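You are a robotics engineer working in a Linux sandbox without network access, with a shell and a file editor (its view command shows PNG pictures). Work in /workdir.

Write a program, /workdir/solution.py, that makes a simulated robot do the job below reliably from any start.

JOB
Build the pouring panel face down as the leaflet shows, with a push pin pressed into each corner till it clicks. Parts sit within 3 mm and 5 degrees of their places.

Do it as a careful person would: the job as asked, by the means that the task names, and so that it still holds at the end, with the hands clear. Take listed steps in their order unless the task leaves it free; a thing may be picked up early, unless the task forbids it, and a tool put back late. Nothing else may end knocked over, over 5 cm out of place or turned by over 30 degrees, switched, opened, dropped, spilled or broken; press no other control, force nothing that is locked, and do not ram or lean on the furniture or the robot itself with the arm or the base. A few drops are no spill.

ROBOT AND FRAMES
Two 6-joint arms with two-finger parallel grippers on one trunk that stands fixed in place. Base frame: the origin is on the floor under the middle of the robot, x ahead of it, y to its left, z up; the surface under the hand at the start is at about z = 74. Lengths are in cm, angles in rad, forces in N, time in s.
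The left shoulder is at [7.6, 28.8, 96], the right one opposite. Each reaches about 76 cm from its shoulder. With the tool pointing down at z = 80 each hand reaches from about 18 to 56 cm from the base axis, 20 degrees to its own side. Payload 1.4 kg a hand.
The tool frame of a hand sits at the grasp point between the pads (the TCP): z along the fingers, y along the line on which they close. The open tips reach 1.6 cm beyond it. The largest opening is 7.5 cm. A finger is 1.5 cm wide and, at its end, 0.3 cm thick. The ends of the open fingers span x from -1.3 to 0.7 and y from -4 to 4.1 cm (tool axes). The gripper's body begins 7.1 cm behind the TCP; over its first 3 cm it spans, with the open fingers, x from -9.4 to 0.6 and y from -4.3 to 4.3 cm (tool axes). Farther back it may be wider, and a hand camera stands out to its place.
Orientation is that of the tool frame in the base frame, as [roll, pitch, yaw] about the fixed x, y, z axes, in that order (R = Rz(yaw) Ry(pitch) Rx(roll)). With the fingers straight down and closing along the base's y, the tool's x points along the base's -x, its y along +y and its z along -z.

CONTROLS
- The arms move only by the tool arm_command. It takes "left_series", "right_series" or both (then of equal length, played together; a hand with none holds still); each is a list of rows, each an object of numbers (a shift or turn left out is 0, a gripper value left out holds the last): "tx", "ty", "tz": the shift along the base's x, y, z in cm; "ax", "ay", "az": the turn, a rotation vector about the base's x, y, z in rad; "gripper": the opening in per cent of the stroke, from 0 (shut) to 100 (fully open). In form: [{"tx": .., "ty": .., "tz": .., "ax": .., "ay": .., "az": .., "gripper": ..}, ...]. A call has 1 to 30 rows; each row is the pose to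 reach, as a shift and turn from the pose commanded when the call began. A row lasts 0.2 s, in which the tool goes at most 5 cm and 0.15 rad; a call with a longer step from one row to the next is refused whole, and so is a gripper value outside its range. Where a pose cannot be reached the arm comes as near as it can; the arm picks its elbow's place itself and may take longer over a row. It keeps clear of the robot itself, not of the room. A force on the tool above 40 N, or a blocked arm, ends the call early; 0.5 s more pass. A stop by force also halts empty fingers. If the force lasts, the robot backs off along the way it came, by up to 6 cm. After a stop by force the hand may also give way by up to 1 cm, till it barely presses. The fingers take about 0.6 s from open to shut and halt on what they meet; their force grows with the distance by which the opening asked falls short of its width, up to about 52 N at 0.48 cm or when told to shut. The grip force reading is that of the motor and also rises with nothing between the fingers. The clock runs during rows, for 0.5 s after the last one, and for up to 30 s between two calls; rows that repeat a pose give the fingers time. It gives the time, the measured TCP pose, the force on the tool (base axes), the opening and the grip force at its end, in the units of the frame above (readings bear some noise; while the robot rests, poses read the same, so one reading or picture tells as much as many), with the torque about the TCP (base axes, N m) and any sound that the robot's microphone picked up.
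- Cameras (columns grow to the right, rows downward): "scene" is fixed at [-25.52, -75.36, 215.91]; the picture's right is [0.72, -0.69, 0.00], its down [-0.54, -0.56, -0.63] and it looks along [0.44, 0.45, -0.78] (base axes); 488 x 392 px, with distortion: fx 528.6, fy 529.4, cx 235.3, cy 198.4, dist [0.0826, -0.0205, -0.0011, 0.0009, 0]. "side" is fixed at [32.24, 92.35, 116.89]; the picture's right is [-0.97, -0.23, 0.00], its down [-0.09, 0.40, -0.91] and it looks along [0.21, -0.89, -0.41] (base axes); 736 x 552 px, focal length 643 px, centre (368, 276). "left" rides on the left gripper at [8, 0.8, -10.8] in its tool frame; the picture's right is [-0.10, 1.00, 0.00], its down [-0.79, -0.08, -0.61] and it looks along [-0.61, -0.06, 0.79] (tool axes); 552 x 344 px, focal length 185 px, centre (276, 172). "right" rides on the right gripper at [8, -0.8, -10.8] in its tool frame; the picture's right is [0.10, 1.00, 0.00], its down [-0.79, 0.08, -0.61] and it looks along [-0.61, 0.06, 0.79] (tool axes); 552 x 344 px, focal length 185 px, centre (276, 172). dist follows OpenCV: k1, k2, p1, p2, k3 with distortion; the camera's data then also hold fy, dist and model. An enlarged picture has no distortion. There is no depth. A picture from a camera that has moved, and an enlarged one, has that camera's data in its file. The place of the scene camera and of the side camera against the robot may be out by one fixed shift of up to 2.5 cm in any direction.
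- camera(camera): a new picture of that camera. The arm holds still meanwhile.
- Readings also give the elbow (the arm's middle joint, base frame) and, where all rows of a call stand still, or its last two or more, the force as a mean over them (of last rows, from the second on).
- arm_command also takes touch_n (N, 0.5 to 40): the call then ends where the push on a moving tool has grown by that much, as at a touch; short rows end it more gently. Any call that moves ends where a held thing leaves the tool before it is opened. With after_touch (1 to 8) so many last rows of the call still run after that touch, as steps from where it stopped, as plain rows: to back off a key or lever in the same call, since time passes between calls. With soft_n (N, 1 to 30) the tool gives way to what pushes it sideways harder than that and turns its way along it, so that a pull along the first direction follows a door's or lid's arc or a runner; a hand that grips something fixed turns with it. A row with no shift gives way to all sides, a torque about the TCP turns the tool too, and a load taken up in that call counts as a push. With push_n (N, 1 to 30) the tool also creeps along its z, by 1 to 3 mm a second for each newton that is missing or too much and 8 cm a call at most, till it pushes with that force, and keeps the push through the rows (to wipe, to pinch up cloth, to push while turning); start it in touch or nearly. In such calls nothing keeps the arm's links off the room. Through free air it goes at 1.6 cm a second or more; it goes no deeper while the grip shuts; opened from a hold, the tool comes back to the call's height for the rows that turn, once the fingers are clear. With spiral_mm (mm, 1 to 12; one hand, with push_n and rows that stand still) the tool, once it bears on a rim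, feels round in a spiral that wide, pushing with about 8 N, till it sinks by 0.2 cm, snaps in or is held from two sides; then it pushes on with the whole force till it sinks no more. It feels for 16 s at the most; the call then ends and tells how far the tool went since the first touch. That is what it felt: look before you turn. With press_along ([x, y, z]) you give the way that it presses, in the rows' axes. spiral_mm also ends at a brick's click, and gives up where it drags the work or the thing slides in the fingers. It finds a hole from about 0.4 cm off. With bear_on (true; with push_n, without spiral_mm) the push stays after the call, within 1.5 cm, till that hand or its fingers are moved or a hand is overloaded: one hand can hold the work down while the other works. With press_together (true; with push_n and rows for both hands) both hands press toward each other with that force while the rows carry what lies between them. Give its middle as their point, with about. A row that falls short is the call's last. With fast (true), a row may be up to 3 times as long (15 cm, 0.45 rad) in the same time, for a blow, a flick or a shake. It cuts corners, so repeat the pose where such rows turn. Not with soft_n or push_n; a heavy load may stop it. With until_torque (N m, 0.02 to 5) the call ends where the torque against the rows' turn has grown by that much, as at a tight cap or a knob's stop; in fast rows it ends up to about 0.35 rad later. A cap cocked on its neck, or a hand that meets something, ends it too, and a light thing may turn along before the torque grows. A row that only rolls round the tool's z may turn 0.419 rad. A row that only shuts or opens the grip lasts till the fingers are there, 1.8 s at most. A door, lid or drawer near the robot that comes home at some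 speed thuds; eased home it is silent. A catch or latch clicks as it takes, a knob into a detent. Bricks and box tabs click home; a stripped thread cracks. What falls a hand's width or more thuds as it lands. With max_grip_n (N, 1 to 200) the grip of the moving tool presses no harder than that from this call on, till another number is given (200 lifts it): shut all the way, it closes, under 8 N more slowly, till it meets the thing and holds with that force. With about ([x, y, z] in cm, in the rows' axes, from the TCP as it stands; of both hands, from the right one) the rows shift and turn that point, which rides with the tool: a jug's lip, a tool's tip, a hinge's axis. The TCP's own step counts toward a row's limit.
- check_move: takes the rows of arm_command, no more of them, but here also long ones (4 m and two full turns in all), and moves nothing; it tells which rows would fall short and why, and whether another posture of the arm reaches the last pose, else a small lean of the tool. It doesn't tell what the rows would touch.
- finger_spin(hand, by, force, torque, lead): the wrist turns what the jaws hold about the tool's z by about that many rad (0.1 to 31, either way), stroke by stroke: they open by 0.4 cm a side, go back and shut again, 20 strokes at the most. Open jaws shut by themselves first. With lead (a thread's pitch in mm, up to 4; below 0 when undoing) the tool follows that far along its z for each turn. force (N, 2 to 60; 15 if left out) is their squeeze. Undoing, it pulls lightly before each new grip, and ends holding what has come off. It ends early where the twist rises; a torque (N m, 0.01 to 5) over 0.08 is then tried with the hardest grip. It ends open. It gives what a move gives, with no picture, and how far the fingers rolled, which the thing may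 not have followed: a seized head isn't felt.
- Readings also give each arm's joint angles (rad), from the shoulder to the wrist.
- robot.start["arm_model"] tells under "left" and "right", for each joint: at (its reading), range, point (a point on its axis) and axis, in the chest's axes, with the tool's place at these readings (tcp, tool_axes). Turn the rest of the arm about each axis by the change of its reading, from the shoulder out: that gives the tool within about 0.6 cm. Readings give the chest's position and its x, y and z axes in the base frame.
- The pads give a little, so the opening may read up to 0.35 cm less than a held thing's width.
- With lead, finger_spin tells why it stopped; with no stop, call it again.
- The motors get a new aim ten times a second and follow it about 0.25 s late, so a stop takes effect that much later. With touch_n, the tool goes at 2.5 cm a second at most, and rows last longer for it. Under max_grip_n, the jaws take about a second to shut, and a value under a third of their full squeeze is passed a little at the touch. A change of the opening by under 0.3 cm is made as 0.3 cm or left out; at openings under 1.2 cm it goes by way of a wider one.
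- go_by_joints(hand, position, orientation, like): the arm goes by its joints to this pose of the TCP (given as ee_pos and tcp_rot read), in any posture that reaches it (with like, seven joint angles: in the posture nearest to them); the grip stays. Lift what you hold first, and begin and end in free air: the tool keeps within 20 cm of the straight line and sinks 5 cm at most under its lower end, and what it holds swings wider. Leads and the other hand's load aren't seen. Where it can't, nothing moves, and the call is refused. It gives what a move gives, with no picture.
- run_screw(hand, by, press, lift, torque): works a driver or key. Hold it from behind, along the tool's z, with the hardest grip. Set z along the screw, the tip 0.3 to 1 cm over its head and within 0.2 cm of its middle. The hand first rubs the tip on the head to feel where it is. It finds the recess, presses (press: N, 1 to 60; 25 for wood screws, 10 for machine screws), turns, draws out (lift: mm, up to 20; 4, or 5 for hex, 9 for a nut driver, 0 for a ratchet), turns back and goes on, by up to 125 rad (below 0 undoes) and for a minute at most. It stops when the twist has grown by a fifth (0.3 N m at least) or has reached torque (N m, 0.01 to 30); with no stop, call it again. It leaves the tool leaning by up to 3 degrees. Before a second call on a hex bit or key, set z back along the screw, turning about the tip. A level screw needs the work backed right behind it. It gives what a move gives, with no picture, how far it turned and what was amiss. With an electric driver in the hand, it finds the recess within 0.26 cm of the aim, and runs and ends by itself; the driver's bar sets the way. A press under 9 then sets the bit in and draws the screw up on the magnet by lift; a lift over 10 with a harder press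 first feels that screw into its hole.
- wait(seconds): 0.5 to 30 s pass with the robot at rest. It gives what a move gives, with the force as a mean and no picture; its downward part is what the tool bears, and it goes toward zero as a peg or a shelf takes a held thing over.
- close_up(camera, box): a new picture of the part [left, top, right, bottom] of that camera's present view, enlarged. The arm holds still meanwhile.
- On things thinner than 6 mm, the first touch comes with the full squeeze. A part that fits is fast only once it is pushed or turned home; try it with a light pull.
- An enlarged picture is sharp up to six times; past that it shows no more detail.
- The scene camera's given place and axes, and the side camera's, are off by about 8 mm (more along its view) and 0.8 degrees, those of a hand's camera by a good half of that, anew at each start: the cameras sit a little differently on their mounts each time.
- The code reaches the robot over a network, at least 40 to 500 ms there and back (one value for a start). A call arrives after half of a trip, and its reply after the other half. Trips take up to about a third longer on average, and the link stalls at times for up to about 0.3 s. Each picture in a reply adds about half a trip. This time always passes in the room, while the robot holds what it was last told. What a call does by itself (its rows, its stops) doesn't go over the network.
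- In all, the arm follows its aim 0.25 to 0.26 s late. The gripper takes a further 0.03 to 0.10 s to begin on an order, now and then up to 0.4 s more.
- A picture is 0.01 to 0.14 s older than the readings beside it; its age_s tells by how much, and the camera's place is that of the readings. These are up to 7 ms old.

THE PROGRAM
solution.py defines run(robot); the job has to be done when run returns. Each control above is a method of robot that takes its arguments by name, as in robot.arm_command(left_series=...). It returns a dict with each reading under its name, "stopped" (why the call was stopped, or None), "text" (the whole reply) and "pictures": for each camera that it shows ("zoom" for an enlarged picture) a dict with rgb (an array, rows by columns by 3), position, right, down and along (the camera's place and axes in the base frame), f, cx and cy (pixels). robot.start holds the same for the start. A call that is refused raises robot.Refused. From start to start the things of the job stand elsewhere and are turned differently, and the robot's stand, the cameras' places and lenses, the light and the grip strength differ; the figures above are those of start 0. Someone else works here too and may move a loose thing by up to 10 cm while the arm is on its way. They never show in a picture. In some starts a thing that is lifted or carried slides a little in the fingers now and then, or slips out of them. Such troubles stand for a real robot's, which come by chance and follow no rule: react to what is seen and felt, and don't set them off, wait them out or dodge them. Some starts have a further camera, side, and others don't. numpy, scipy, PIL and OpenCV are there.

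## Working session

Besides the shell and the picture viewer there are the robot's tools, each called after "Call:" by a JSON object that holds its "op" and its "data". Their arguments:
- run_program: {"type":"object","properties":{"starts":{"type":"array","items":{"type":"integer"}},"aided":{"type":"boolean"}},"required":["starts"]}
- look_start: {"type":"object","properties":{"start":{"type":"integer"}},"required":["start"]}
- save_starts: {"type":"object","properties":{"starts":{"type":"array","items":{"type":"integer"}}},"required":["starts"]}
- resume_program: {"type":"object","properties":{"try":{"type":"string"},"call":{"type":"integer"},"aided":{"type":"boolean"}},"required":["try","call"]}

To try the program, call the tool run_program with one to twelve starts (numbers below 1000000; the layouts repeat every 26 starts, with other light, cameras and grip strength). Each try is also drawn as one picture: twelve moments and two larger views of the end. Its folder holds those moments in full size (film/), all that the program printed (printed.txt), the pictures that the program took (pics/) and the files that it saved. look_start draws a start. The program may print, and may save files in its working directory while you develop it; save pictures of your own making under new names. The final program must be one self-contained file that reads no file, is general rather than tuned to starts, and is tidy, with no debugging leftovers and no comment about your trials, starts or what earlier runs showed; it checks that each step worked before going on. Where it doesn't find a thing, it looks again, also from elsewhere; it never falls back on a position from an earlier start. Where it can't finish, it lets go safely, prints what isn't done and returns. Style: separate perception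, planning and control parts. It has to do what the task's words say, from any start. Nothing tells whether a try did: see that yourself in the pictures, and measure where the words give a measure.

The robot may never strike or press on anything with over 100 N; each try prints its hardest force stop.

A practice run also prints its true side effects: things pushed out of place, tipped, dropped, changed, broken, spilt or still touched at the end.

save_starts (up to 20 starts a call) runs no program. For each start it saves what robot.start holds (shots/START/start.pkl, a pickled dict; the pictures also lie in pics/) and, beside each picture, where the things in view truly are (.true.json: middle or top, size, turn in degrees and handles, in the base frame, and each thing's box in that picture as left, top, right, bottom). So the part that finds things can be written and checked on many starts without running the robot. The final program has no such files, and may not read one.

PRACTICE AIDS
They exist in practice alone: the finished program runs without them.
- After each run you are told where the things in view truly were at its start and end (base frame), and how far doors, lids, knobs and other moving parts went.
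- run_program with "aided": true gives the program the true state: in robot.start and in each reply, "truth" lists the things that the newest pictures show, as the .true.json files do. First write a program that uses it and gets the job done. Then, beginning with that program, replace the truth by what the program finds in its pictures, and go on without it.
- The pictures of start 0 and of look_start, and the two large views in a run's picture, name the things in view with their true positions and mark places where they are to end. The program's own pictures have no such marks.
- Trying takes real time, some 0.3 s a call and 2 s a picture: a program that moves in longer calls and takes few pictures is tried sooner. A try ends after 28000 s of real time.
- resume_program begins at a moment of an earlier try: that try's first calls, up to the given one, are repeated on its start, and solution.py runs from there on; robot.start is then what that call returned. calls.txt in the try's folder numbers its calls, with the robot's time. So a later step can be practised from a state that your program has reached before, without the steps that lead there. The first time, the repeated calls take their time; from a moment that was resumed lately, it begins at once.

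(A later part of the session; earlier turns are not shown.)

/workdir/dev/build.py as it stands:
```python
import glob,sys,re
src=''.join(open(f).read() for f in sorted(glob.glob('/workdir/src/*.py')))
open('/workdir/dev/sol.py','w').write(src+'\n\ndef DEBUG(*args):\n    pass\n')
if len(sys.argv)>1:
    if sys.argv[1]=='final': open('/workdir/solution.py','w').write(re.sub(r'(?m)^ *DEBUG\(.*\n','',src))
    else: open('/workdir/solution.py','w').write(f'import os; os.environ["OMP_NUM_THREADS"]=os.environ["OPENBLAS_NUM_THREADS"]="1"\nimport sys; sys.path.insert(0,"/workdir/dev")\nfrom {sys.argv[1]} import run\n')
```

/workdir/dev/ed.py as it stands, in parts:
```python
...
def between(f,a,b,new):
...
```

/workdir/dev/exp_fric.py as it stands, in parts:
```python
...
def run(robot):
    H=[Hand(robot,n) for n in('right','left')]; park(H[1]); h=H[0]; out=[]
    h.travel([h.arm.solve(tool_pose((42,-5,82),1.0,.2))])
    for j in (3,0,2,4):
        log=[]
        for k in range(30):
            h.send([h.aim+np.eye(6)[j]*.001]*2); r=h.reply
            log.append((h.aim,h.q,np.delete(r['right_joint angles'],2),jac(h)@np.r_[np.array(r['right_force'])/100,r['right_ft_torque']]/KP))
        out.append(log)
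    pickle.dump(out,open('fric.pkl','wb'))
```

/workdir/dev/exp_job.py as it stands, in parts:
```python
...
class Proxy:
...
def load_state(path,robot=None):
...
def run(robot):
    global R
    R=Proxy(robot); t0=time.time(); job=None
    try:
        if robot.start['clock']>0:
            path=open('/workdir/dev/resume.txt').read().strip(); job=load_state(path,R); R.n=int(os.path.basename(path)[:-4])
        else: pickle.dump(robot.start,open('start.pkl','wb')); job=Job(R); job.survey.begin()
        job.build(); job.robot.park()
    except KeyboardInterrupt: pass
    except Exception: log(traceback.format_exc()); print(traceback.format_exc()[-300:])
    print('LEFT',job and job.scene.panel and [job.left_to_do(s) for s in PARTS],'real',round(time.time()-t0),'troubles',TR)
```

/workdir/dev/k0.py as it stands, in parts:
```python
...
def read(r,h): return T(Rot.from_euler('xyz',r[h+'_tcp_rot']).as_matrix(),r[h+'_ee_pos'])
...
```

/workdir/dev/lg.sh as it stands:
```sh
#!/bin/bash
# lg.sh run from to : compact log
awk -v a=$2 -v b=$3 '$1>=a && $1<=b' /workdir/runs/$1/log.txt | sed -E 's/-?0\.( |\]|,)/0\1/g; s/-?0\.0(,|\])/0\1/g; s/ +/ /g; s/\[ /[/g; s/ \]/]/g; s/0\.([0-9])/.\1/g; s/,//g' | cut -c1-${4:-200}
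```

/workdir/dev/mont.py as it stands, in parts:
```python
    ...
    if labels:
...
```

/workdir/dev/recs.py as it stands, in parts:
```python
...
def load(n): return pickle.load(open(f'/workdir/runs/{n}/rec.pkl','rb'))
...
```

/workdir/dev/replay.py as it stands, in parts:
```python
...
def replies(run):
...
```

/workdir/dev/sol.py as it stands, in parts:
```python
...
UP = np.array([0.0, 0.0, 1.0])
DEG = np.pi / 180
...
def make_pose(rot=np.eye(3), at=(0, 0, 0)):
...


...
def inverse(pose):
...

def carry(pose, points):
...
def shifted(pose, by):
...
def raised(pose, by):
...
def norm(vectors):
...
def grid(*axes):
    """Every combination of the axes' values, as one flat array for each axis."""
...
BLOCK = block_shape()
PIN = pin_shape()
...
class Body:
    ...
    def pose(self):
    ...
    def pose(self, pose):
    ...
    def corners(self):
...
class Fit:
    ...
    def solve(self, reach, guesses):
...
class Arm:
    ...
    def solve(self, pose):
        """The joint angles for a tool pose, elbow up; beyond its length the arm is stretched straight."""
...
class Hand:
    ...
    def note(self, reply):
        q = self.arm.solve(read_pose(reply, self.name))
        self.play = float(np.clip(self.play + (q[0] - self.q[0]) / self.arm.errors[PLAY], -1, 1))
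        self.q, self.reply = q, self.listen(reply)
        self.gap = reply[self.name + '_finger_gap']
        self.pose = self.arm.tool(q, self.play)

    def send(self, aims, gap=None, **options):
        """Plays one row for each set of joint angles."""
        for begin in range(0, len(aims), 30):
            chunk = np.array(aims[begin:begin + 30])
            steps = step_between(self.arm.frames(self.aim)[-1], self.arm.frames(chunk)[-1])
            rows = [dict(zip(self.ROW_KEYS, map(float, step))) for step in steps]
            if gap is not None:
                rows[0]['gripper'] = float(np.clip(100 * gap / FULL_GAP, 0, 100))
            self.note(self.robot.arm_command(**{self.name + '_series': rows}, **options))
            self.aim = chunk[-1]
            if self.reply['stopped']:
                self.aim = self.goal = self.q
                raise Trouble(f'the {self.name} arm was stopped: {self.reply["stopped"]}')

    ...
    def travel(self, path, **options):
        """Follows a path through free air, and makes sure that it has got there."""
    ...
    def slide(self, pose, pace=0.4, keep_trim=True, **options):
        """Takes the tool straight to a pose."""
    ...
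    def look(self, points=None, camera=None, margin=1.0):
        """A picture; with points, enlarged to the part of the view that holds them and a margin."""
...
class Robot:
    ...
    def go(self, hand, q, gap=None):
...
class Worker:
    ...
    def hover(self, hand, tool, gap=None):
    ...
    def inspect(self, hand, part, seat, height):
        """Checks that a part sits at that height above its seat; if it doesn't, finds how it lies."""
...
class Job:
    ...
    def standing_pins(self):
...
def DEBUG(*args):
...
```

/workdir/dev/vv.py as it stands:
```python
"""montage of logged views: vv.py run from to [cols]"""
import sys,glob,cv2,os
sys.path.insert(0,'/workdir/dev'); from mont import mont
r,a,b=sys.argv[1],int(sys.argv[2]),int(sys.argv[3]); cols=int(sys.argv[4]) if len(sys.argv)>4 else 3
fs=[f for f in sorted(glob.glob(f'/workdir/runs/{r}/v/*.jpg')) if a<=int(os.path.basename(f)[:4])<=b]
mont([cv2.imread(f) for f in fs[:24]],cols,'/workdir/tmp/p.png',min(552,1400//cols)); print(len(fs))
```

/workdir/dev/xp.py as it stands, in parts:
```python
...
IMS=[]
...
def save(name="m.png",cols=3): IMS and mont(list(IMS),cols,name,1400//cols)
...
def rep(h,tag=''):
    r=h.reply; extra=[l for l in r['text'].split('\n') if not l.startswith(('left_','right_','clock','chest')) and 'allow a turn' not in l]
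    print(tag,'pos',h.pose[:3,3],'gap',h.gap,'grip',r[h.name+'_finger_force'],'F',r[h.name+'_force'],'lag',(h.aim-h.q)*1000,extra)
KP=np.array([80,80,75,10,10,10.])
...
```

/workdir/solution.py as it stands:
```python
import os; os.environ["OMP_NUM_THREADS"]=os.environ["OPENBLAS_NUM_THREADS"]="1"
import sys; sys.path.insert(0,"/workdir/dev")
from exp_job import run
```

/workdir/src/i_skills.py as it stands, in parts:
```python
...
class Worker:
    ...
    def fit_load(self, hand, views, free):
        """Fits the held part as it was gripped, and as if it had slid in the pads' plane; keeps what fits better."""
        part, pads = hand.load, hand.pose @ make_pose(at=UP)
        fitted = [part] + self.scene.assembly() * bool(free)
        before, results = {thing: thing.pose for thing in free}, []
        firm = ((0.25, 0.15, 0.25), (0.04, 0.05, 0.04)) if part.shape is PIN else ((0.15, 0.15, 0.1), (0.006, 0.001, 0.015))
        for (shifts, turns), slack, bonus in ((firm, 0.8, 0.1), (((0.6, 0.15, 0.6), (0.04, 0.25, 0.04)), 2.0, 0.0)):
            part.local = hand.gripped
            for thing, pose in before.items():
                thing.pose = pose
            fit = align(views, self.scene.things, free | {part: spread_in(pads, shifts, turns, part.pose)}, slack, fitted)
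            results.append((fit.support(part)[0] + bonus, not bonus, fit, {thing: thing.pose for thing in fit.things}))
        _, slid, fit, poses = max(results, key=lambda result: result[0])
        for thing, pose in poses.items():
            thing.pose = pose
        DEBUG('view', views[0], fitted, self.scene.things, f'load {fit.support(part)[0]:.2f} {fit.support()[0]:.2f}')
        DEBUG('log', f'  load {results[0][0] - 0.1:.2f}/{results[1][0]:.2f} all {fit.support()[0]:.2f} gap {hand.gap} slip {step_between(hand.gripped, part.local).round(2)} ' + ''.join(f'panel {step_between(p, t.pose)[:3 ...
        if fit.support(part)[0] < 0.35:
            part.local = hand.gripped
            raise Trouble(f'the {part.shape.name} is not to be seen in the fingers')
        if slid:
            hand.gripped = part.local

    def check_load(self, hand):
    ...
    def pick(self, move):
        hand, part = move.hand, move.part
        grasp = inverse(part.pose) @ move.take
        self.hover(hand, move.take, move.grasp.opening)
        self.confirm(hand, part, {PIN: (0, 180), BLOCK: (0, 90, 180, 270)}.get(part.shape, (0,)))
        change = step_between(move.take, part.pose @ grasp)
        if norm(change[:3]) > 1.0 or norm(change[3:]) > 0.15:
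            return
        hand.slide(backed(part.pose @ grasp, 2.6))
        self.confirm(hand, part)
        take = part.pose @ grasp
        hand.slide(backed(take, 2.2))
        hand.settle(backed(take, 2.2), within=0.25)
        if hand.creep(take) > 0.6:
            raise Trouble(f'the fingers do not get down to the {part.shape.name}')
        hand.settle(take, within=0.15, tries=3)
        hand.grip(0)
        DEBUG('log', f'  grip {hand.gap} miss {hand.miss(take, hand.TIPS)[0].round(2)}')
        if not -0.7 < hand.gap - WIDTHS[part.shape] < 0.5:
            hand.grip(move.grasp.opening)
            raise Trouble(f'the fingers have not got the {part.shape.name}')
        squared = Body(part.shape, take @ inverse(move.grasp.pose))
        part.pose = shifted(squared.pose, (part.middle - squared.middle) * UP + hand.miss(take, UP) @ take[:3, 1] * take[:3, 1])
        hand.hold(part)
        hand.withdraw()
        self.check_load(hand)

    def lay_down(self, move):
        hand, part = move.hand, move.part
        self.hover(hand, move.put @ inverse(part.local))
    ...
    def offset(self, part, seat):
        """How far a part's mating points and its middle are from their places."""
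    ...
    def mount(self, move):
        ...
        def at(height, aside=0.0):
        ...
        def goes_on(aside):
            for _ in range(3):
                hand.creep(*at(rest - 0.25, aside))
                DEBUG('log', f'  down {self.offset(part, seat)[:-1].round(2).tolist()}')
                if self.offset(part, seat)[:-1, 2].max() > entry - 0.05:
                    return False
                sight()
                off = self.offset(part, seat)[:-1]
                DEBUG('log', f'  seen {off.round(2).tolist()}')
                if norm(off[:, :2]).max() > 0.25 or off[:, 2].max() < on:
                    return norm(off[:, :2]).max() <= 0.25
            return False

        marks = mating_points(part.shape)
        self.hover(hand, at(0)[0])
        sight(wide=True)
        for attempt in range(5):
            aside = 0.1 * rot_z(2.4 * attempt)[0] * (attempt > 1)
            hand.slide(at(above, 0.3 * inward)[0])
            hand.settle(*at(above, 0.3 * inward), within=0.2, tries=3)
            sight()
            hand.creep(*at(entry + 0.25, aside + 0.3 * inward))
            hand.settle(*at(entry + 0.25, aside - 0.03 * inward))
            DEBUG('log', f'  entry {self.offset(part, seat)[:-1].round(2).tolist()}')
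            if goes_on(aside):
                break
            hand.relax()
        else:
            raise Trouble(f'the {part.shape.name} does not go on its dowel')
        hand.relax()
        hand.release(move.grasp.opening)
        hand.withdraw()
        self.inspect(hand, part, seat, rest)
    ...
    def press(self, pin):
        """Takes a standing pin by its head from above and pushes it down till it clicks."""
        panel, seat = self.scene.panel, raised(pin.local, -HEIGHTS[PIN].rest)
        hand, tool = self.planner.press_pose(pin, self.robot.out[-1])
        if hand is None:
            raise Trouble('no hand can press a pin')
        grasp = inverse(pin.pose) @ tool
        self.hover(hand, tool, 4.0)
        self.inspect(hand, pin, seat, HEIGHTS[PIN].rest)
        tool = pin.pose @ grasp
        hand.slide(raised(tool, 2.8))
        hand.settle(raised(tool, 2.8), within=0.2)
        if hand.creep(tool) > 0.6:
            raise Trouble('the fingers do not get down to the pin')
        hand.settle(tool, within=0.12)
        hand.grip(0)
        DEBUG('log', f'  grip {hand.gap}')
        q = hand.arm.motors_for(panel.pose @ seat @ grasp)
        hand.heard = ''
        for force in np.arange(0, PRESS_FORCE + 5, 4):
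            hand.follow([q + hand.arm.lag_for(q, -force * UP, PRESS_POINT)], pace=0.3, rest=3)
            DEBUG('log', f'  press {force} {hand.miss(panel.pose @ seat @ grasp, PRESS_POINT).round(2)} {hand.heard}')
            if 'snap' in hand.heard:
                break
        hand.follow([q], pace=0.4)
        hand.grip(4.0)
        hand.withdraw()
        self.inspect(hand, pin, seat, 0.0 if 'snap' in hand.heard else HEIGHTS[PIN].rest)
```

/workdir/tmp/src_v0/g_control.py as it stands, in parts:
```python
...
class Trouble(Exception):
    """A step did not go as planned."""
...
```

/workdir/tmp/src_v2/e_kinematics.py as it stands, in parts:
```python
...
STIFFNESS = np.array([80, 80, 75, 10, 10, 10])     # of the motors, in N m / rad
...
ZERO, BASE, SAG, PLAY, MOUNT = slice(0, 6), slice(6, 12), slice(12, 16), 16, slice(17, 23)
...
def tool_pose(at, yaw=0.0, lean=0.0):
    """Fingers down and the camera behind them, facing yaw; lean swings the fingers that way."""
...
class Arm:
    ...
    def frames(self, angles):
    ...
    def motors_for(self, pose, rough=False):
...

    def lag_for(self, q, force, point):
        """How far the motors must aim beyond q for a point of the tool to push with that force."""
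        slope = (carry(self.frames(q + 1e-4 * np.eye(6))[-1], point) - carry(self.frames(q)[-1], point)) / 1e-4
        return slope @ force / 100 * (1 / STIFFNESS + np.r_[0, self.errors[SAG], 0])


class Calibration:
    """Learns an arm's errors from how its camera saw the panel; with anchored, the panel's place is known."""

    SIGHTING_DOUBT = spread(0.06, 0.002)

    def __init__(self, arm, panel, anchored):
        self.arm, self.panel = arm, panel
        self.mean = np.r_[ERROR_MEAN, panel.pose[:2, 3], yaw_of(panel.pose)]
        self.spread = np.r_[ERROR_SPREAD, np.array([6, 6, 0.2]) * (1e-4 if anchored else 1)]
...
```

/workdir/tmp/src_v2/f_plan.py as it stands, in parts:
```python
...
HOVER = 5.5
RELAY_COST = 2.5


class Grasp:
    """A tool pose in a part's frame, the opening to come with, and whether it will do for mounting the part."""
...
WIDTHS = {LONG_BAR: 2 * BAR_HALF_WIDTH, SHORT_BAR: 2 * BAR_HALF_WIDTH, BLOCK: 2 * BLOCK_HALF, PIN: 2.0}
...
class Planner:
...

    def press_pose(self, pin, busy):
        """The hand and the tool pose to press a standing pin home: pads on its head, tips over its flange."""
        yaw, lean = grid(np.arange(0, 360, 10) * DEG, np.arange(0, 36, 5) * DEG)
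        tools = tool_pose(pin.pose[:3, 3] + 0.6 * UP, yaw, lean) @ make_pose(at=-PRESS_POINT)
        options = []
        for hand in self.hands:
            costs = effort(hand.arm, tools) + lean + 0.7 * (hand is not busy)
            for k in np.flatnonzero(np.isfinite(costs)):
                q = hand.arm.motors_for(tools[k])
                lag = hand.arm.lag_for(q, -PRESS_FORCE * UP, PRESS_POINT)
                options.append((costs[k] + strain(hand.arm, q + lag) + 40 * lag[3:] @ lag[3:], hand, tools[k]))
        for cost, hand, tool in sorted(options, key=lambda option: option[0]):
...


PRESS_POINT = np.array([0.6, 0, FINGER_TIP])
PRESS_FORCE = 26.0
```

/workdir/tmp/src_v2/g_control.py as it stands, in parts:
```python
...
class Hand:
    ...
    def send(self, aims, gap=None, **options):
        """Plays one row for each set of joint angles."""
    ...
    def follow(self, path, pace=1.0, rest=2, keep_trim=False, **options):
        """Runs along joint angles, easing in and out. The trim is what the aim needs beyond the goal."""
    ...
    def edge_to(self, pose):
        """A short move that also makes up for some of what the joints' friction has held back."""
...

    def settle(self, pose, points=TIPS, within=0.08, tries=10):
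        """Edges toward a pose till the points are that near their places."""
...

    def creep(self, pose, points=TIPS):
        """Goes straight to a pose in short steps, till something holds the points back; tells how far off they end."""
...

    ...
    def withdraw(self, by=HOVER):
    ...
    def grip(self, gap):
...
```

View /workdir/tmp/p.png

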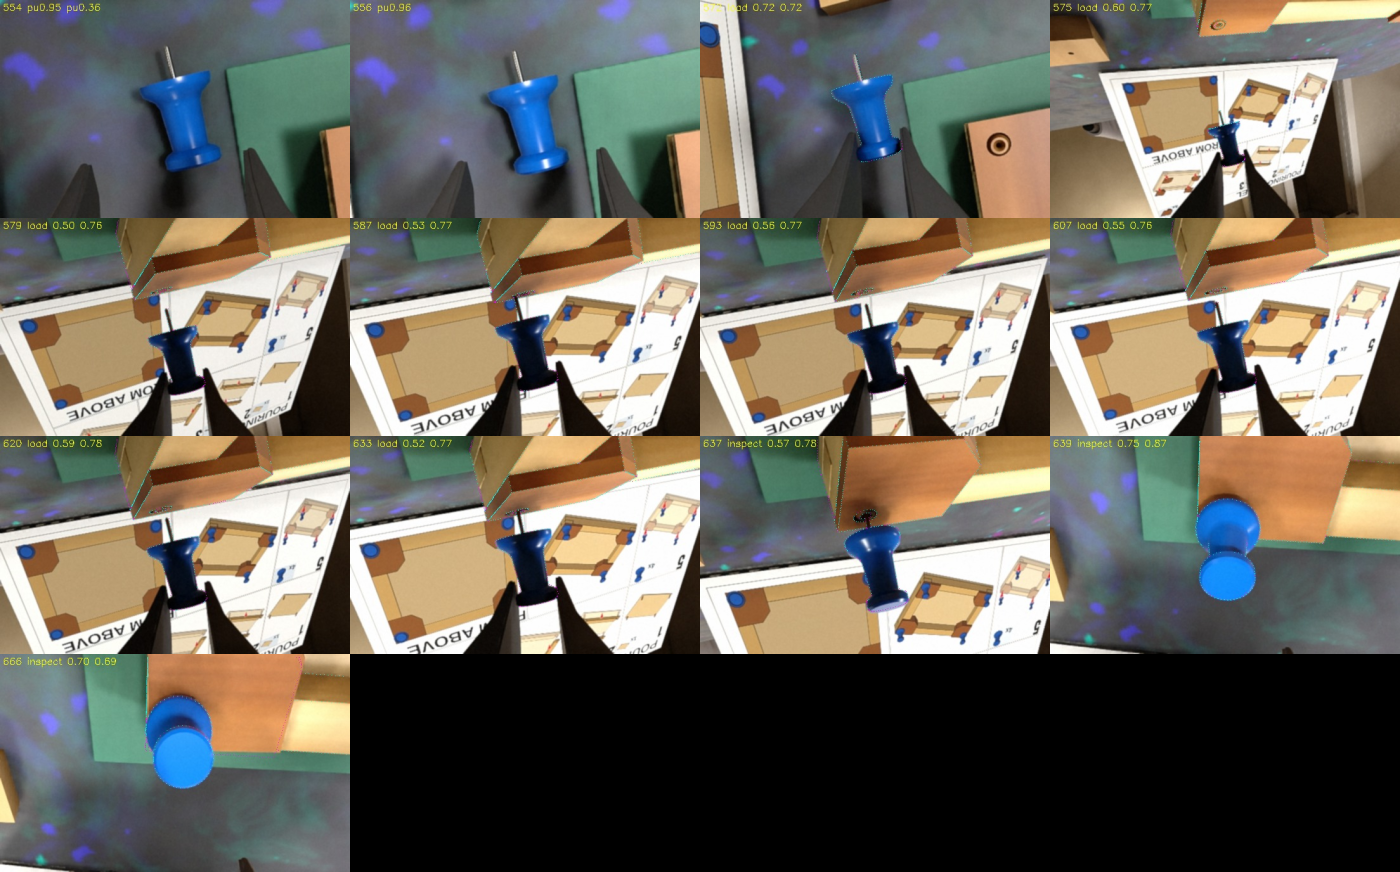

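```bash
cd /workdir && cat > tmp/e.py <<'EOF'
import sys; sys.path.insert(0,'/workdir/dev'); from ed import *
between('e_kinematics.py','    def lag_for(self','class Calibration','''    def slope(self, q, point):
        """How a point of the tool moves with each joint."""
        return (carry(self.frames(q + 1e-4 * np.eye(6))[-1], point) - carry(self.frames(q)[-1], point)) / 1e-4

    def lag_for(self, q, force, point):
        """How far the motors must aim beyond q for a point of the tool to push with that force."""
        return self.slope(q, point) @ force / 100 * (1 / STIFFNESS + np.r_[0, self.errors[SAG], 0])

    def steepest(self, pose, points):
        """The turn of one joint alone that takes the points 1 cm lower most steeply, and the way that they go."""
        slopes = np.array([self.slope(self.motors_for(pose), point) for point in points])
        mean = slopes.mean(0)
        joint = np.argmax(np.abs(mean[:, 2]) / (norm(mean) + norm(np.ptp(slopes, axis=0)) + 3))
        return -np.eye(6)[joint] / mean[joint, 2], -mean[joint] / mean[joint, 2]


''')
between('g_control.py','    def settle(self','    def creep(','''    def settle(self, pose, points=TIPS, within=0.08, tries=12, way=-UP):
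        """Edges toward a pose till the points are that near their places; along the way down they may be farther."""
        for _ in range(tries):
            miss = self.miss(pose, points)
            if norm(miss + miss[:, 2:] * way).max() < within and np.abs(miss[:, 2]).max() < within + 0.1:
                break
            self.edge_to(pose)

    def plunge(self, turn, pose, points):
        """Lowers points to their height at pose by one joint, while friction keeps the other joints still."""
        depth = self.miss(pose, points)[:, 2].mean()
        self.goal = self.goal + depth * turn
        for _ in range(int(depth / 0.3) + 4):
            self.send([self.aim + 0.3 * turn])
            if self.miss(pose, points)[:, 2].mean() < 0.05:
                break

''')
between('f_plan.py','    def press_pose(self',"        options = []",'''    def press_pose(self, pin, busy):
        """The hand and the tool pose to press a standing pin home: pads on its head, tips over its flange."""
        yaw, lean = grid(np.arange(0, 360, 10) * DEG, np.arange(0, 36, 5) * DEG)
        tools = tool_pose(pin.pose[:3, 3] + 1.85 * UP, yaw, lean) @ make_pose(at=-PRESS_POINT)
''')
between('f_plan.py','\n\nPRESS_POINT = np.array',None,'')
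sub('f_plan.py','RELAY_COST = 2.5\n','RELAY_COST = 2.5\nPRESS_POINT = np.array([-0.1, 0, 0.42])\nPRESS_FORCE = 26.0\n')
between('i_skills.py','''            hand.creep(*at(entry + 0.25, aside + 0.3 * inward))''','''            if goes_on(aside):''','''            turn, way = hand.arm.steepest(*at(entry))
            lead = (0.3 * UP + 0.3 * way) @ panel.pose[:3, :3] * (part.shape is not BLOCK)
            hand.creep(*at(entry + 0.3, aside - lead + 0.3 * inward))
            hand.settle(*at(entry + 0.3, aside - lead - 0.03 * inward), way=way)
            DEBUG('log', f'  entry {(self.offset(part, seat)[:-1] + lead).round(2).tolist()} joint {np.abs(turn).argmax()} way {way.round(2)}')
            hand.plunge(turn, *at(entry - 0.3))
            DEBUG('log', f'  plunged {self.offset(part, seat)[:-1].round(2).tolist()}')
''')
sub('i_skills.py','''            for _ in range(3):
                hand.creep(*at(rest - 0.25, aside))
                DEBUG('log', f'  down {self.offset(part, seat)[:-1].round(2).tolist()}')
                if self.offset(part, seat)[:-1, 2].max() > entry - 0.05:
                    return False
''','''            for _ in range(3):
                if self.offset(part, seat)[:-1, 2].min() > entry + 0.03:
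                    return False
                hand.creep(*at(rest - 0.2, aside))
                DEBUG('log', f'  down {self.offset(part, seat)[:-1].round(2).tolist()}')
''')
sub('i_skills.py',"((0.25, 0.15, 0.25), (0.04, 0.05, 0.04)) if part.shape is PIN","((0.25, 0.15, 0.25), (0.1, 0.05, 0.1)) if part.shape is PIN")
sub('i_skills.py','''        hand.withdraw()
        self.check_load(hand)

    def lay_down''','''        hand.withdraw()
        self.check_load(hand)
        hand.gripped = part.local

    def lay_down''')
between('i_skills.py',"        DEBUG('log', f'  grip {hand.gap}')\n        q = hand","        hand.follow([q], pace=0.4)",'''        DEBUG('log', f'  grip {hand.gap} {hand.miss(tool, PRESS_POINT).round(2)}')
        if abs(hand.gap - WIDTHS[PIN]) > 0.4:
            hand.grip(4.0)
            raise Trouble('the fingers have not got the pin to press it')
        home = panel.pose @ seat @ grasp
        q = hand.arm.motors_for(home)
        hand.heard = ''
        for force in np.arange(0, PRESS_FORCE + 5, 4):
            hand.follow([q + hand.arm.lag_for(q, -force * UP, PRESS_POINT)], pace=0.3, rest=3)
            DEBUG('log', f'  press {force} {hand.miss(home, PRESS_POINT).round(2)} {hand.heard}')
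            if 'snap' in hand.heard or hand.miss(home, PRESS_POINT)[2] < -1.6:
                break
''')
EOF
python3 tmp/e.py && python3 dev/build.py exp_job; echo 2 > dev/maxtr.txt
```

```text
(no output)
```

Call:
{"op": "resume_program", "data": {"try": "026_start4", "call": 551}}

```text
start 4: the program ran to its end; ended at 1021 s after 78 calls; force stops 0; side effects: none; picture: runs/029_start4/film.png
truly, at the start (base frame, cm): long bar middle [39.5, 32.9, 75.0], turned -1.0 degrees; short bar middle [40.1, -9.3, 75.0], turned -4.0 degrees; long bar middle [47.7, 40.0, 75.0], turned -168.0 degrees; short bar middle [41.1, -15.1, 75.0], turned 1.0 degrees; corner block middle [56.4, 50.3, 74.9], turned 140.0 degrees; corner block middle [29.3, 56.9, 74.9], turned -168.0 degrees; corner block middle [41.8, -28.8, 74.9], turned 16.0 degrees; corner block middle [52.6, -33.5, 74.9], turned 76.0 degrees; blue push pin middle [37.8, -6.6, 75.2], turned -104.0 degrees; blue push pin middle [53.5, -23.0, 75.4], turned 163.0 degrees; blue push pin middle [56.7, -2.4, 75.2], turned 166.0 degrees; blue push pin middle [69.8, -22.9, 75.2], turned -9.0 degrees; birch panel middle [42.0, 12.0, 75.9], turned -90.0 degrees
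truly, at the end (base frame, cm): long bar middle [50.7, 11.8, 75.9], turned -91.0 degrees; short bar middle [41.9, 23.4, 75.9], turned 0.0 degrees; long bar middle [32.9, 12.0, 75.9], turned 89.0 degrees; short bar middle [41.6, 0.5, 75.9], turned -1.0 degrees; corner block middle [34.5, 21.9, 76.4], turned 89.0 degrees; corner block middle [49.2, 21.7, 76.4], turned -2.0 degrees; corner block middle [34.4, 2.1, 76.4], turned 179.0 degrees; corner block middle [49.0, 1.9, 76.4], turned -91.0 degrees; blue push pin middle [38.1, -5.1, 75.2], turned -100.0 degrees; blue push pin middle [53.5, -23.0, 75.4], turned 163.0 degrees; blue push pin middle [50.6, 0.3, 79.0], turned 174.0 degrees; blue push pin middle [69.8, -22.9, 75.2], turned -9.0 degrees; birch panel middle [41.8, 11.9, 75.9], turned -91.0 degrees; panel leaflet middle [75.7, 9.1, 87.3], turned -98.0 degrees
LEFT [0, 0, 0, 4] real 54 troubles ['613:the left arm was stopped: stoppe', '628:the fingers do not get down to t']
```

```bash
cd /workdir && dev/lg.sh 029_start4 0 2000 200; sed -n 1,80p dev/exp_press.py
```

```text
 551 pick push pin left cost 1.6 from [57. -3. 75.] to [51. 0 77.] relay False q [.3 1.04 1.21 .58 .38 -1.19]
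 554 confirm .97 moved [-.06 -.07 -.06 .01 0 -.01]
 556 confirm .96 moved [0 0 -.01 0 0 0]
 570 grip 1.86 miss [.13 -.18 .25]
 572 load .71/.71 all .71 gap 1.86 slip [.17 -.44 .25 .03 -.09 -.11] 
 572 mount push pin left cost .1 from [56. -3. 80] to [51. 0 77.] relay False q [.8 .89 1.48 .2 2.45 .83]
 575 load .63/.65 all .83 gap 1.86 slip [-.07 .03 .15 0 .01 0] panel [-.05 .14 .02]
 578 load .61/.61 all .79 gap 1.86 slip [-.04 .04 .1 -.01 .01 .01] panel [.01 -.02 -.01]
 581 entry [[-.03 .04 1.46]] joint 1 way [-.26 .27 -1.]
 585 plunged [[.07 .06 .95]]
 586 down [[.11 .05 .9]]
 587 load .49/.48 all .73 gap 1.86 slip [-.09 .07 .16 -.02 -.03 .01] panel [.06 .04 -.01]
 587 seen [[.15 .1 .96]]
 591 inspect .65 all .76 off [[.03 .04 .07]]
 591 press
 593 inspect .73 all .86 off [[.03 .06 .07]]
 605 grip 1.76 [-.1 .23 .16]
 606 press .0 [-.05 .2 .99] 
 607 press 4.0 [-.11 .26 .88] 
 608 press 8.0 [-.13 .3 .7] 
 609 press 12.0 [-.14 .35 .57] 
 610 press 16.0 [-.18 .39 .45] 
 611 press 2.0 [-.35 .5 .19] 
 612 press 24.0 [-.46 .57 .07] 
 613 ! None | stopped in row 5 (left hand): the arm was blocked; the commanded pose is now the measured one
 613 TROUBLE the left arm was stopped: stopped in row 5 (left hand): the arm was blocked; the commanded pose is now the measured one
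 614 press
 616 inspect .76 all .84 off [[-.01 .03 -.07]]
 628 TROUBLE the fingers do not get down to the pin
from xp import *
def jac(h): return step_between(h.arm.frames(h.q)[-1],h.arm.frames(h.q+1e-4*np.eye(6))[-1])/1e-4
def run(robot):
    H=hands(robot,1); park(H['left']); h=H['right']; KP=np.array([80,80,80,40,10,10.])
    def sync(M):
        q=h.arm.motors_for(M); P=h.arm.frames(q)[-1]
        h.note(robot.go_by_joints(hand=h.name,position=list(map(float,P[:3,3])),orientation=list(map(float,Rotation.from_matrix(P[:3,:3]).as_euler('xyz'))),like=list(map(float,np.insert(q,2,0))))); h.aim=h.goal=q
    def line(tag):
        r=h.reply; tau=jac(h)@np.r_[np.array(r.get('right_mean force',r['right_force']))/100,r['right_ft_torque']]
        extra=[l[:150] for l in r['text'].split('\n') if not l.startswith(('left_','right_','clock','chest')) and 'allow a turn' not in l]
        print(tag,h.pose[:3,3],np.array(r['right_force']),'lag',((h.aim-h.q)*1000).round(),'tau',tau,extra)
    for yaw,lean,xy in ((0,0,(45,0)),(1.2,45*DEG,(47,5))):
        M=tool_pose([0,0,0],yaw,lean); M=shifted(M,[*xy,PANEL_Z-carry(M,hand_shape(0.,1).skin)[:,2].min()])
        go(h,raised(M,8),gap=0); h.slide(raised(M,.3)); h.settle(raised(M,.3)); h.slide(raised(M,-.5)); line('touch'); a0=h.aim
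        tip=carry(inverse(M),[*xy,PANEL_Z]); J=jac(h); q0=h.q
        for F in (4,8,14,20,28):
            h.follow([q0+J@np.r_[0,0,-F/100,0,0,0]/KP],.3,rest=3); line(f'JT {F}')
        h.send([h.aim]*3); line('still')
        h.follow([a0],.4); line('back'); sync(raised(M,2)); h.slide(raised(M,-.3)); line('touch')
        for F in (10,25):
            t=h.reply['clock']; h.send([h.aim]*15,push_n=F,press_along=[0,0,-1]); line(f'push {F} {h.reply["clock"]-t:.1f}s')
        h.send([h.aim]*3); line('still')
        h.slide(raised(M,4),keep_trim=False); line('up'); sync(raised(M,8))
```

View /workdir/runs/029_start4/film.png

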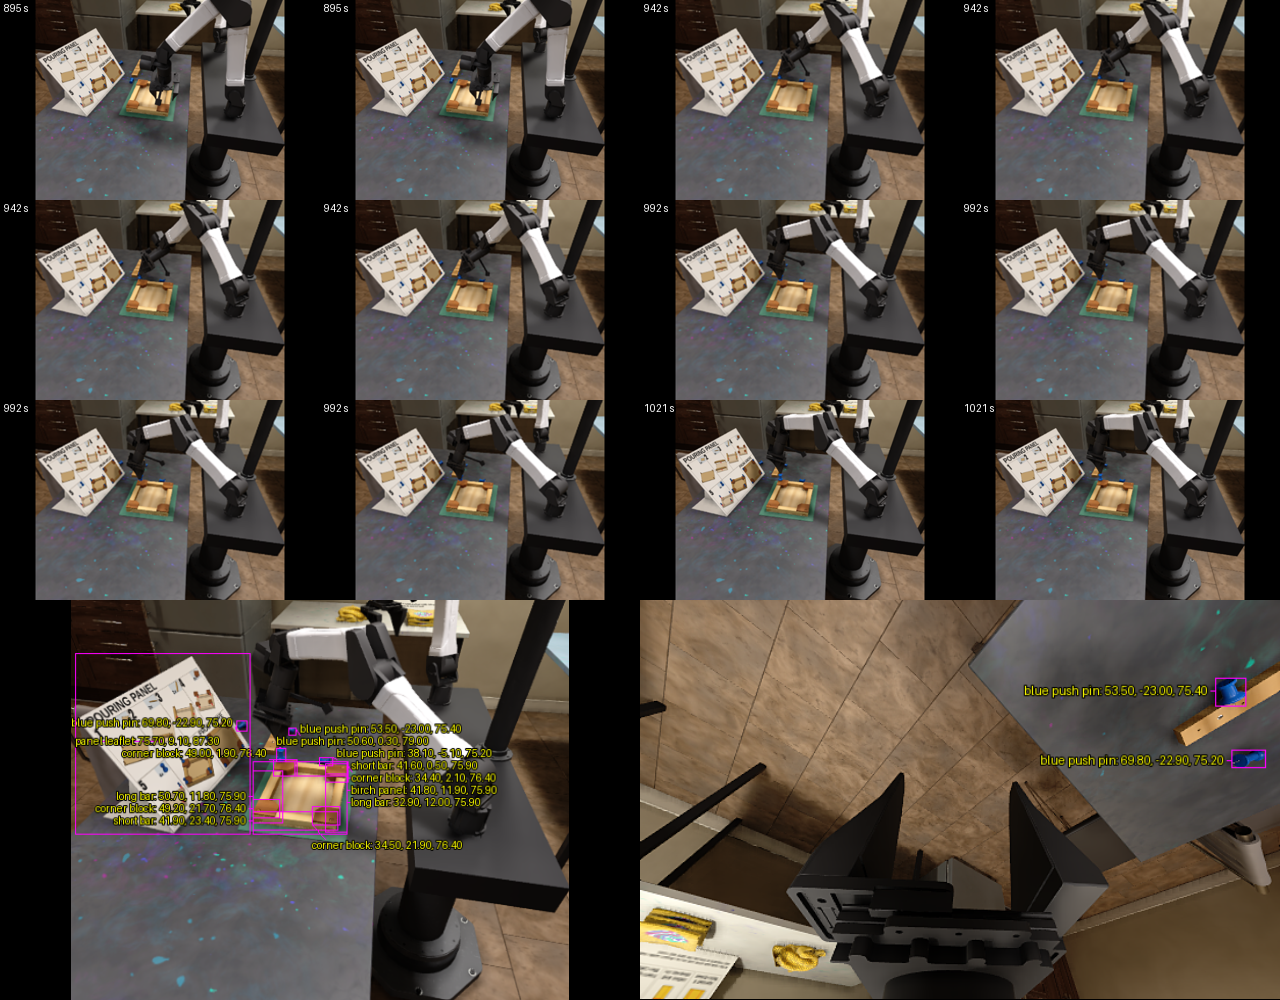

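```bash
cd /workdir && cat > tmp/rp.py <<'EOF'
import sys; sys.path.insert(0,'/workdir/dev')
import replay; from xp import *
R=replay.replies(sys.argv[1]); h=sys.argv[4]
for n in range(int(sys.argv[2]),int(sys.argv[3])+1):
    k,o=R[n]
    if k=='arm_command': print(n,round(o['clock'],1),np.array(o[h+'_ee_pos']),np.array(o[h+'_force']),np.array(o[h+'_ft_torque']),o[h+'_finger_gap'],o[h+'_finger_force'],np.delete(o[h+'_joint angles'],2)*1000,o.get('heard') or '')
EOF
python3 tmp/rp.py 029_start4 600 616 left; python3 tmp/rp.py 029_start4 613 613 left >/dev/null; python3 - <<'EOF'
import sys; sys.path.insert(0,'/workdir/dev')
import replay
print(replay.replies('029_start4')[613][1]['text'][:1200])
EOF
cat dev/exp_pin3.py | tail -32; ls runs | tr '\n' ' '
```

```text
600 972.0 [50.79  0.45 81.96] [0.2 0.4 1.6] [0.01 0.02 0.04] 3.96 0.0 [ 585. 1096.  787. 1009. 1763.  791.] 
601 973.4 [50.52  0.65 80.65] [ 2.4 -1.  -0.2] [ 0.04 -0.02  0.04] 3.96 0.0 [ 583. 1096.  834.  969. 1758.  791.] 
602 974.7 [50.61  0.55 80.86] [ 4.9 -3.3 -0.2] [-0.01  0.05 -0.01] 3.96 0.1 [ 585. 1096.  829.  970. 1759.  791.] 
603 976.0 [50.92  0.4  80.88] [ 4.7 -3.5  1. ] [0.01 0.03 0.01] 3.96 0.1 [ 583. 1098.  826.  960. 1759.  791.] 
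604 977.2 [50.81  0.42 80.53] [ 1.9 -1.   0.9] [-0.03  0.03  0.02] 3.96 0.1 [ 585. 1098.  840.  948. 1761.  791.] 
605 979.2 [50.64  0.62 80.62] [-4.4  2.2  1.2] [ 0.   -0.06 -0.01] 1.76 59.7 [ 585. 1100.  829.  967. 1765.  789.] 
606 980.9 [50.62  0.5  80.6 ] [-0.4  0.6  3. ] [ 0.03 -0.01  0.02] 1.76 60.1 [ 586. 1098.  834.  963. 1765.  789.] 
607 983.2 [50.55  0.54 80.49] [ 0.2 -0.4  7.4] [ 0.08  0.06 -0.01] 1.76 59.6 [ 586. 1093.  848.  953. 1765.  789.] 
608 985.5 [50.54  0.59 80.31] [-0.9 -0.4  9.7] [0.11 0.05 0.  ] 1.76 59.7 [ 586. 1094.  855.  946. 1766.  789.] 
609 987.7 [50.49  0.58 80.18] [-3.7  1.7 12.8] [ 0.01 -0.01  0.02] 1.76 59.5 [ 588. 1093.  864.  939. 1768.  789.] 
610 990.1 [50.45  0.62 80.05] [-3.   1.4 17.7] [ 0.05 -0.07  0.01] 1.76 59.9 [ 588. 1100.  853.  948. 1768.  789.] 
611 992.4 [50.27  0.73 79.79] [ 0.9 -0.3 22.7] [ 0.04 -0.02 -0.04] 1.76 60.1 [ 588. 1096.  869.  941. 1772.  789.] 
612 994.6 [50.18  0.82 79.67] [-2.2  1.4 25.3] [ 0.02 -0.13  0.  ] 1.76 60.3 [ 588. 1105.  859.  953. 1772.  789.] 
613 996.4 [50.52  0.53 80.37] [-2.2  1.4  3.1] [ 0.03  0.06 -0.01] 1.76 59.4 [ 592. 1087.  867.  935. 1778.  791.] 
614 999.0 [50.07  0.75 84.07] [-5.8  3.7 -3. ] [-0.05 -0.06  0.  ] 1.76 60.1 [ 590. 1089.  714. 1119. 1770.  791.] 
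615 1000.6 [50.05  0.67 84.67] [-5.8  3.6 -1.6] [-0.01 -0.01  0.01] 3.96 0.1 [ 585. 1089.  688. 1143. 1749.  784.] 
clock: 996.4
left_ee_pos: [50.52, 0.53, 80.37]
left_tcp_rot: [-3.103, 0.323, -2.91]
left_force: [-2.2, 1.4, 3.1]
left_ft_torque: [0.03, 0.06, -0.01]
left_finger_gap: 1.76
left_finger_force: 59.4
left_joint angles: [0.592, 1.087, 0.0, 0.867, 0.935, 1.778, 0.791]
left_elbow: [27.1, 15.9, 108.28]
right_ee_pos: [24.1, -52.07, 99.88]
right_tcp_rot: [3.138, 0.002, 2.248]
right_force: [0.3, -0.4, -0.4]
right_ft_torque: [0.02, -0.04, 0.0]
right_finger_gap: 7.49
right_finger_force: 0.1
right_joint angles: [-0.887, 0.22, 0.0, 1.506, 1.414, 1.567, 0.007]
right_elbow: [10.9, -36.0, 121.8]
left joints allow a turn about the tool's z of: [2.967, -1.222]
chest position: [-0.01, 0.02, 96.0]
chest axes: [[1.0, 0.0, 0.0], [0.0, 1.0, 0.0], [0.0, 0.0, 1.0]]
stops so far: 1
stopped in row 5 (left hand): the arm was blocked; the commanded pose is now the measured one
from xp import *
LEAN=30*DEG; YAW=.55
def run(robot):
  try:
    H=hands(robot,1); h=H['right']; h.aim=h.goal=h.q
    panel=Body(PANEL,flat_pose(46.9,1.98,74.79)); mat=Body(MAT_SHAPE,flat_pose(47,2,TABLE_Z)); top=carry(panel.pose,[*DOWELS[2],DOWEL_HEIGHT])
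    pin=Body(PIN,make_pose(at=top+[0,0,.9])); scene=[panel,mat,pin]
    h.grip(4); rep(h,'open'); h.slide(shifted(h.pose,-4*h.pose[:3,2]+3*UP),keep_trim=False)
    R=tool_pose([0,0,0],YAW,LEAN)[:3,:3]
    def at(root): return make_pose(R,root+[0,0,.6]-R@[.6,0,FINGER_TIP])
    go(h,raised(at(top),7),gap=4); sync(h,raised(at(top),6))
    inhand(h,pin,scene,spread(.3,.15),'stands')
    root=np.r_[top[:2],pin.pose[2,3]]
    M=at(root); h.slide(raised(M,.1)); h.settle(raised(M,.1)); side(robot,pin.middle,5,label='around'); h.grip(0,200); rep(h,'grip'); inhand(h,pin,scene,spread(.2,.1),'gripped')
    give=np.r_[0,h.arm.errors[SAG],0]; print(give)
    q0=h.arm.motors_for(at(top))
    for F in (0,4,8,12,16,20,24,28):
        h.follow([q0+lag_for(h,[0,0,-F],np.array([.6,0,FINGER_TIP]))*(1+give*KP)],.3,rest=3); rep(h,f'F {F}'); print('   tip',carry(h.pose,[.6,0,FINGER_TIP])-top,h.reply.get('heard'),h.reply.get('right_mean force'))
        if F in (12,28): inhand(h,pin,scene,spread(.2,.1),f'F{F}'); side(robot,pin.middle,5,label=F)
    h.follow([q0],.4); rep(h,'relaxed'); h.grip(4); rep(h,'open'); h.slide(raised(M,4),keep_trim=False); side(robot,pin.middle,5,label='end'); inhand(h,pin,scene,spread(.5,.15),'end')
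  finally: save(cols=4)
002_start1 004_start1 005_start0 006_start0 006_start1 006_start8 007_start0 008_start1 009_start1 010_start1 011_start1 012_start1 013_start1 014_start1 015_start1 016_start0 017_start0 018_start32 018_start39 018_start43 018_start46 018_start50 019_start1 019_start8 020_start8 021_start8 022_start1 022_start4 022_start7 023_start4 023_start7 024_start8 025_start20 026_start18 026_start4 026_start7 027_start4 028_start4 029_start4 replay 
```

```bash
cd /workdir && grep -l snap runs/*/printed.txt; cut -c1-230 runs/015_start1/printed.txt | head -40; python3 dev/vv.py 029_start4 587 740 3
```

```text
runs/014_start1/printed.txt
runs/015_start1/printed.txt
open pos [37.41 -9.48 81.1 ] gap 3.95 grip 0.0 F [0.1, -1.1, 2.5] lag [ -2.65 -14.17   0.86  11.74  -4.86   3.38] []
stands support [  0.64 117.79] head in tool [ 1.74 -0.51  4.22] angle -29.7 root [38.17 -9.49 78.23] axis [ 0.03 -0.06  1.  ]
grip pos [37.77 -9.74 80.48] gap 1.79 grip 57.2 F [0.2, 0.6, 1.4] lag [-2.57  8.45 -1.63  2.29 -2.98 -0.33] []
gripped support [ 0.41 55.13] head in tool [-0.63 -0.04 -0.26] angle -29.1 root [38.14 -9.46 78.17] axis [ 0.   -0.03  1.  ]
[0.   0.   0.   0.01 0.02 0.  ]
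F 0 pos [37.75 -9.71 80.38] gap 1.79 grip 57.1 F [-2.1, -1.5, 6.7] lag [ -0.05  28.75   2.58 -25.09  -0.31   2.12] []
   tip [ 0.02 -0.06  1.47] None [-2.81, -1.99, 7.65]
F 4 pos [37.7  -9.7  80.14] gap 1.79 grip 57.0 F [-2.3, -1.0, 9.3] lag [ 0.43 40.43 18.6  18.33 -1.91  0.83] []
   tip [-0.04 -0.06  1.23] None [-1.89, -1.29, 9.09]
F 8 pos [37.65 -9.74 79.95] gap 1.79 grip 57.4 F [-0.2, -0.7, 12.0] lag [-1.53 55.33 30.75 63.86 -5.69 -0.78] []
   tip [-0.09 -0.1   1.05] None [-0.61, -0.96, 12.43]
F 12 pos [37.52 -9.74 79.78] gap 1.79 grip 56.9 F [-1.2, -0.8, 15.9] lag [  0.8   71.9   40.57 110.15  -3.98   0.47] []
   tip [-0.23 -0.09  0.87] None [-1.89, -1.2, 15.98]
F12 support [0.03 4.42] head in tool [-1.06 -0.23 -0.78] angle -26.5 root [38.19 -9.5  78.13] axis [-0.03 -0.06  1.  ]
F 16 pos [37.39 -9.8  79.3 ] gap 1.79 grip 56.6 F [0.7, 0.0, 16.4] lag [  0.44  75.09  58.72 148.59  -4.27   0.25] ['heard: snap']
   tip [-0.38 -0.16  0.39] snap [0.46, 0.62, 16.71]
F 20 pos [37.13 -9.89 79.11] gap 1.79 grip 57.2 F [0.4, -0.4, 19.5] lag [ -3.9   92.8   65.96 181.73  -8.21  -1.96] []
   tip [-0.65 -0.26  0.19] None [-0.16, -0.55, 20.06]
F 24 pos [36.96 -9.94 78.8 ] gap 1.79 grip 57.2 F [-0.5, -0.3, 21.5] lag [ -1.31 100.84  83.8  208.37  -7.95  -1.87] []
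   tip [-0.84 -0.31 -0.11] None [0.55, -0.25, 22.35]
F 28 pos [36.83 -9.98 78.63] gap 1.79 grip 56.5 F [0.1, 0.8, 24.8] lag [ -1.3  118.03  88.49 245.62  -6.99  -1.94] []
   tip [-0.97 -0.36 -0.28] None [1.01, 0.69, 24.47]
F28 support [0.07 7.62] head in tool [-2.48 -0.59 -1.45] angle -27.8 root [38.43 -9.7  78.22] axis [ 0. -0.  1.]
relaxed pos [37.72 -9.61 79.63] gap 1.79 grip 57.1 F [-1.8, -1.9, 1.0] lag [-1.23  4.47 -0.86 -1.3   0.44  2.62] []
open pos [37.9  -9.54 79.7 ] gap 3.99 grip 0.2 F [-1.4, -0.6, 0.5] lag [-0.36  4.94 -1.78  8.03 -1.77  3.78] []
end support [ 0.1  19.23] head in tool [ 1.14 -0.02  2.67] angle -9.0 root [38.78 -9.47 78.2 ] axis [-0.36 -0.07  0.93]
4
```

View /workdir/tmp/p.png

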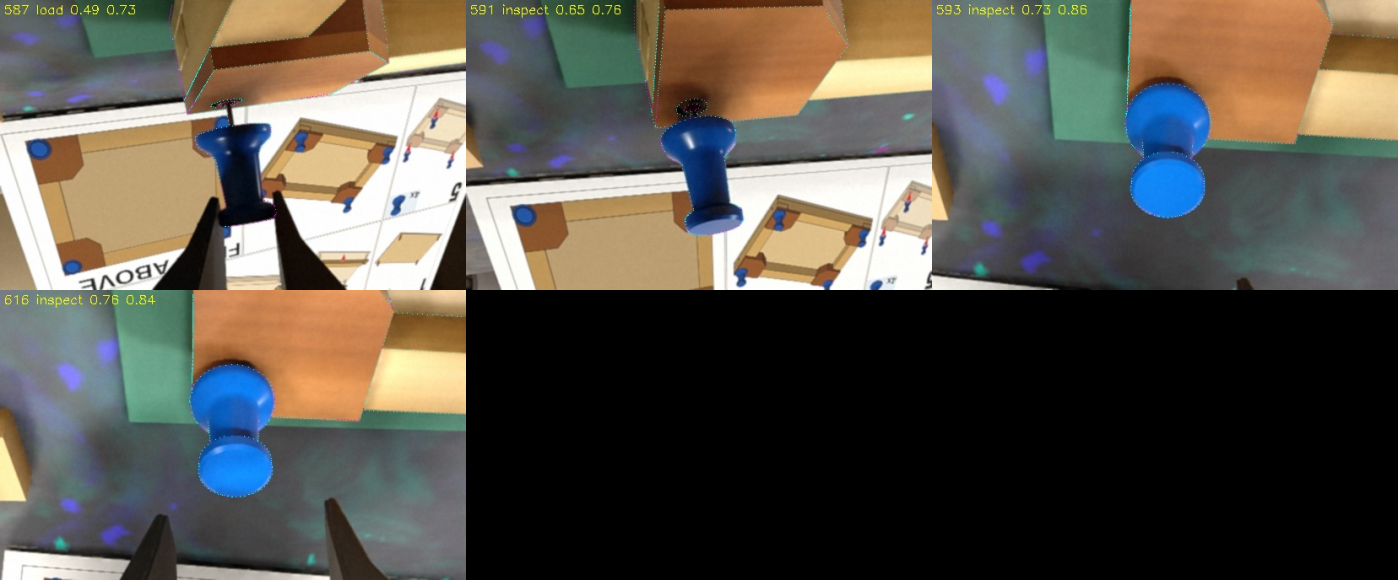

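```bash
cd /workdir && ls runs/029_start4/st; ls runs/026_start4/pics | head -4; python3 - <<'EOF'
import pickle
s=pickle.load(open('/workdir/runs/026_start4/start.pkl','rb')); print(s['pictures'].keys())
EOF
cat > dev/exp_p4.py <<'EOF'
"""pressing, watched by the other hand"""
import exp_job as E
from xp import *
import traceback
def run(robot):
  try:
    R=E.R=E.Proxy(robot); path=open('/workdir/dev/resume.txt').read().strip(); job=E.load_state(path,R); R.n=int(path.split('/')[-1][:-4])
    sc,W=job.scene,job.worker; pin=job.standing_pins()[0]; panel=sc.panel; seat=raised(pin.local,-.85)
    hand,tool=job.planner.press_pose(pin,job.robot.out[-1]); other=[h for h in job.robot.hands if h is not hand][0]
    grasp=inverse(pin.pose)@tool; W.hover(hand,tool,4.0); W.inspect(hand,pin,seat,.85); tool=pin.pose@grasp
    yaw=1.2 if other.name=='right' else -1.2
    P=tool_pose((0,0,0),yaw,80*DEG); P=shifted(P,pin.middle-carry(P,[0,0,13])+[0,0,7])
    q=other.arm.motors_for(P); print('watch',q); other.travel([other.arm.solve(tool_pose((36,-25*other.arm.side,98),yaw*.5,.6)),q])
    def watch(tag):
        v=other.look(np.vstack([pin.corners(),pin.corners()-UP]),margin=1.5); im=v.image[...,::-1].clip(0,255).astype(np.uint8).copy(); cv2.putText(im,tag,(4,16),0,.5,(0,255,255),1); IMS.append(im)
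    def line(t): print(t,hand.miss(home,PRESS_POINT),hand.reply[hand.name+'_force'],hand.gap,hand.heard,hand.reply['stopped'])
    home=panel.pose@seat@grasp
    watch('stands'); hand.slide(raised(tool,2.8)); hand.settle(raised(tool,2.8),within=.2); hand.creep(tool); hand.settle(tool,within=.12); watch('around'); line('around'); hand.grip(0); watch('grip'); line('grip')
    q=hand.arm.motors_for(home); hand.heard=''
    for force in (0,6,12,16,20,23):
        hand.follow([q+hand.arm.lag_for(q,-force*UP,PRESS_POINT)],pace=.3,rest=3); line(force); watch(f'F{force}')
        if 'snap' in hand.heard: break
    hand.follow([q],pace=.4); line('back'); watch('back')
    if 'snap' not in hand.heard:
        hand.send([hand.aim]*20,push_n=30,press_along=[0,0,-1]); line('push_n'); watch('push_n'); hand.send([hand.aim]*3); line('after'); 
    hand.grip(4); watch('open')
  except Exception: print(traceback.format_exc()[-500:])
  finally: save('/workdir/tmp/p.png',cols=4)
EOF
python3 dev/build.py exp_p4; echo /workdir/runs/029_start4/st/591.pkl > dev/resume.txt
```

```text
551.pkl
572.pkl
591.pkl
614.pkl
629.pkl
000_left.json
000_left.png
000_right.json
000_right.png
dict_keys(['scene', 'right', 'left', 'side'])
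```

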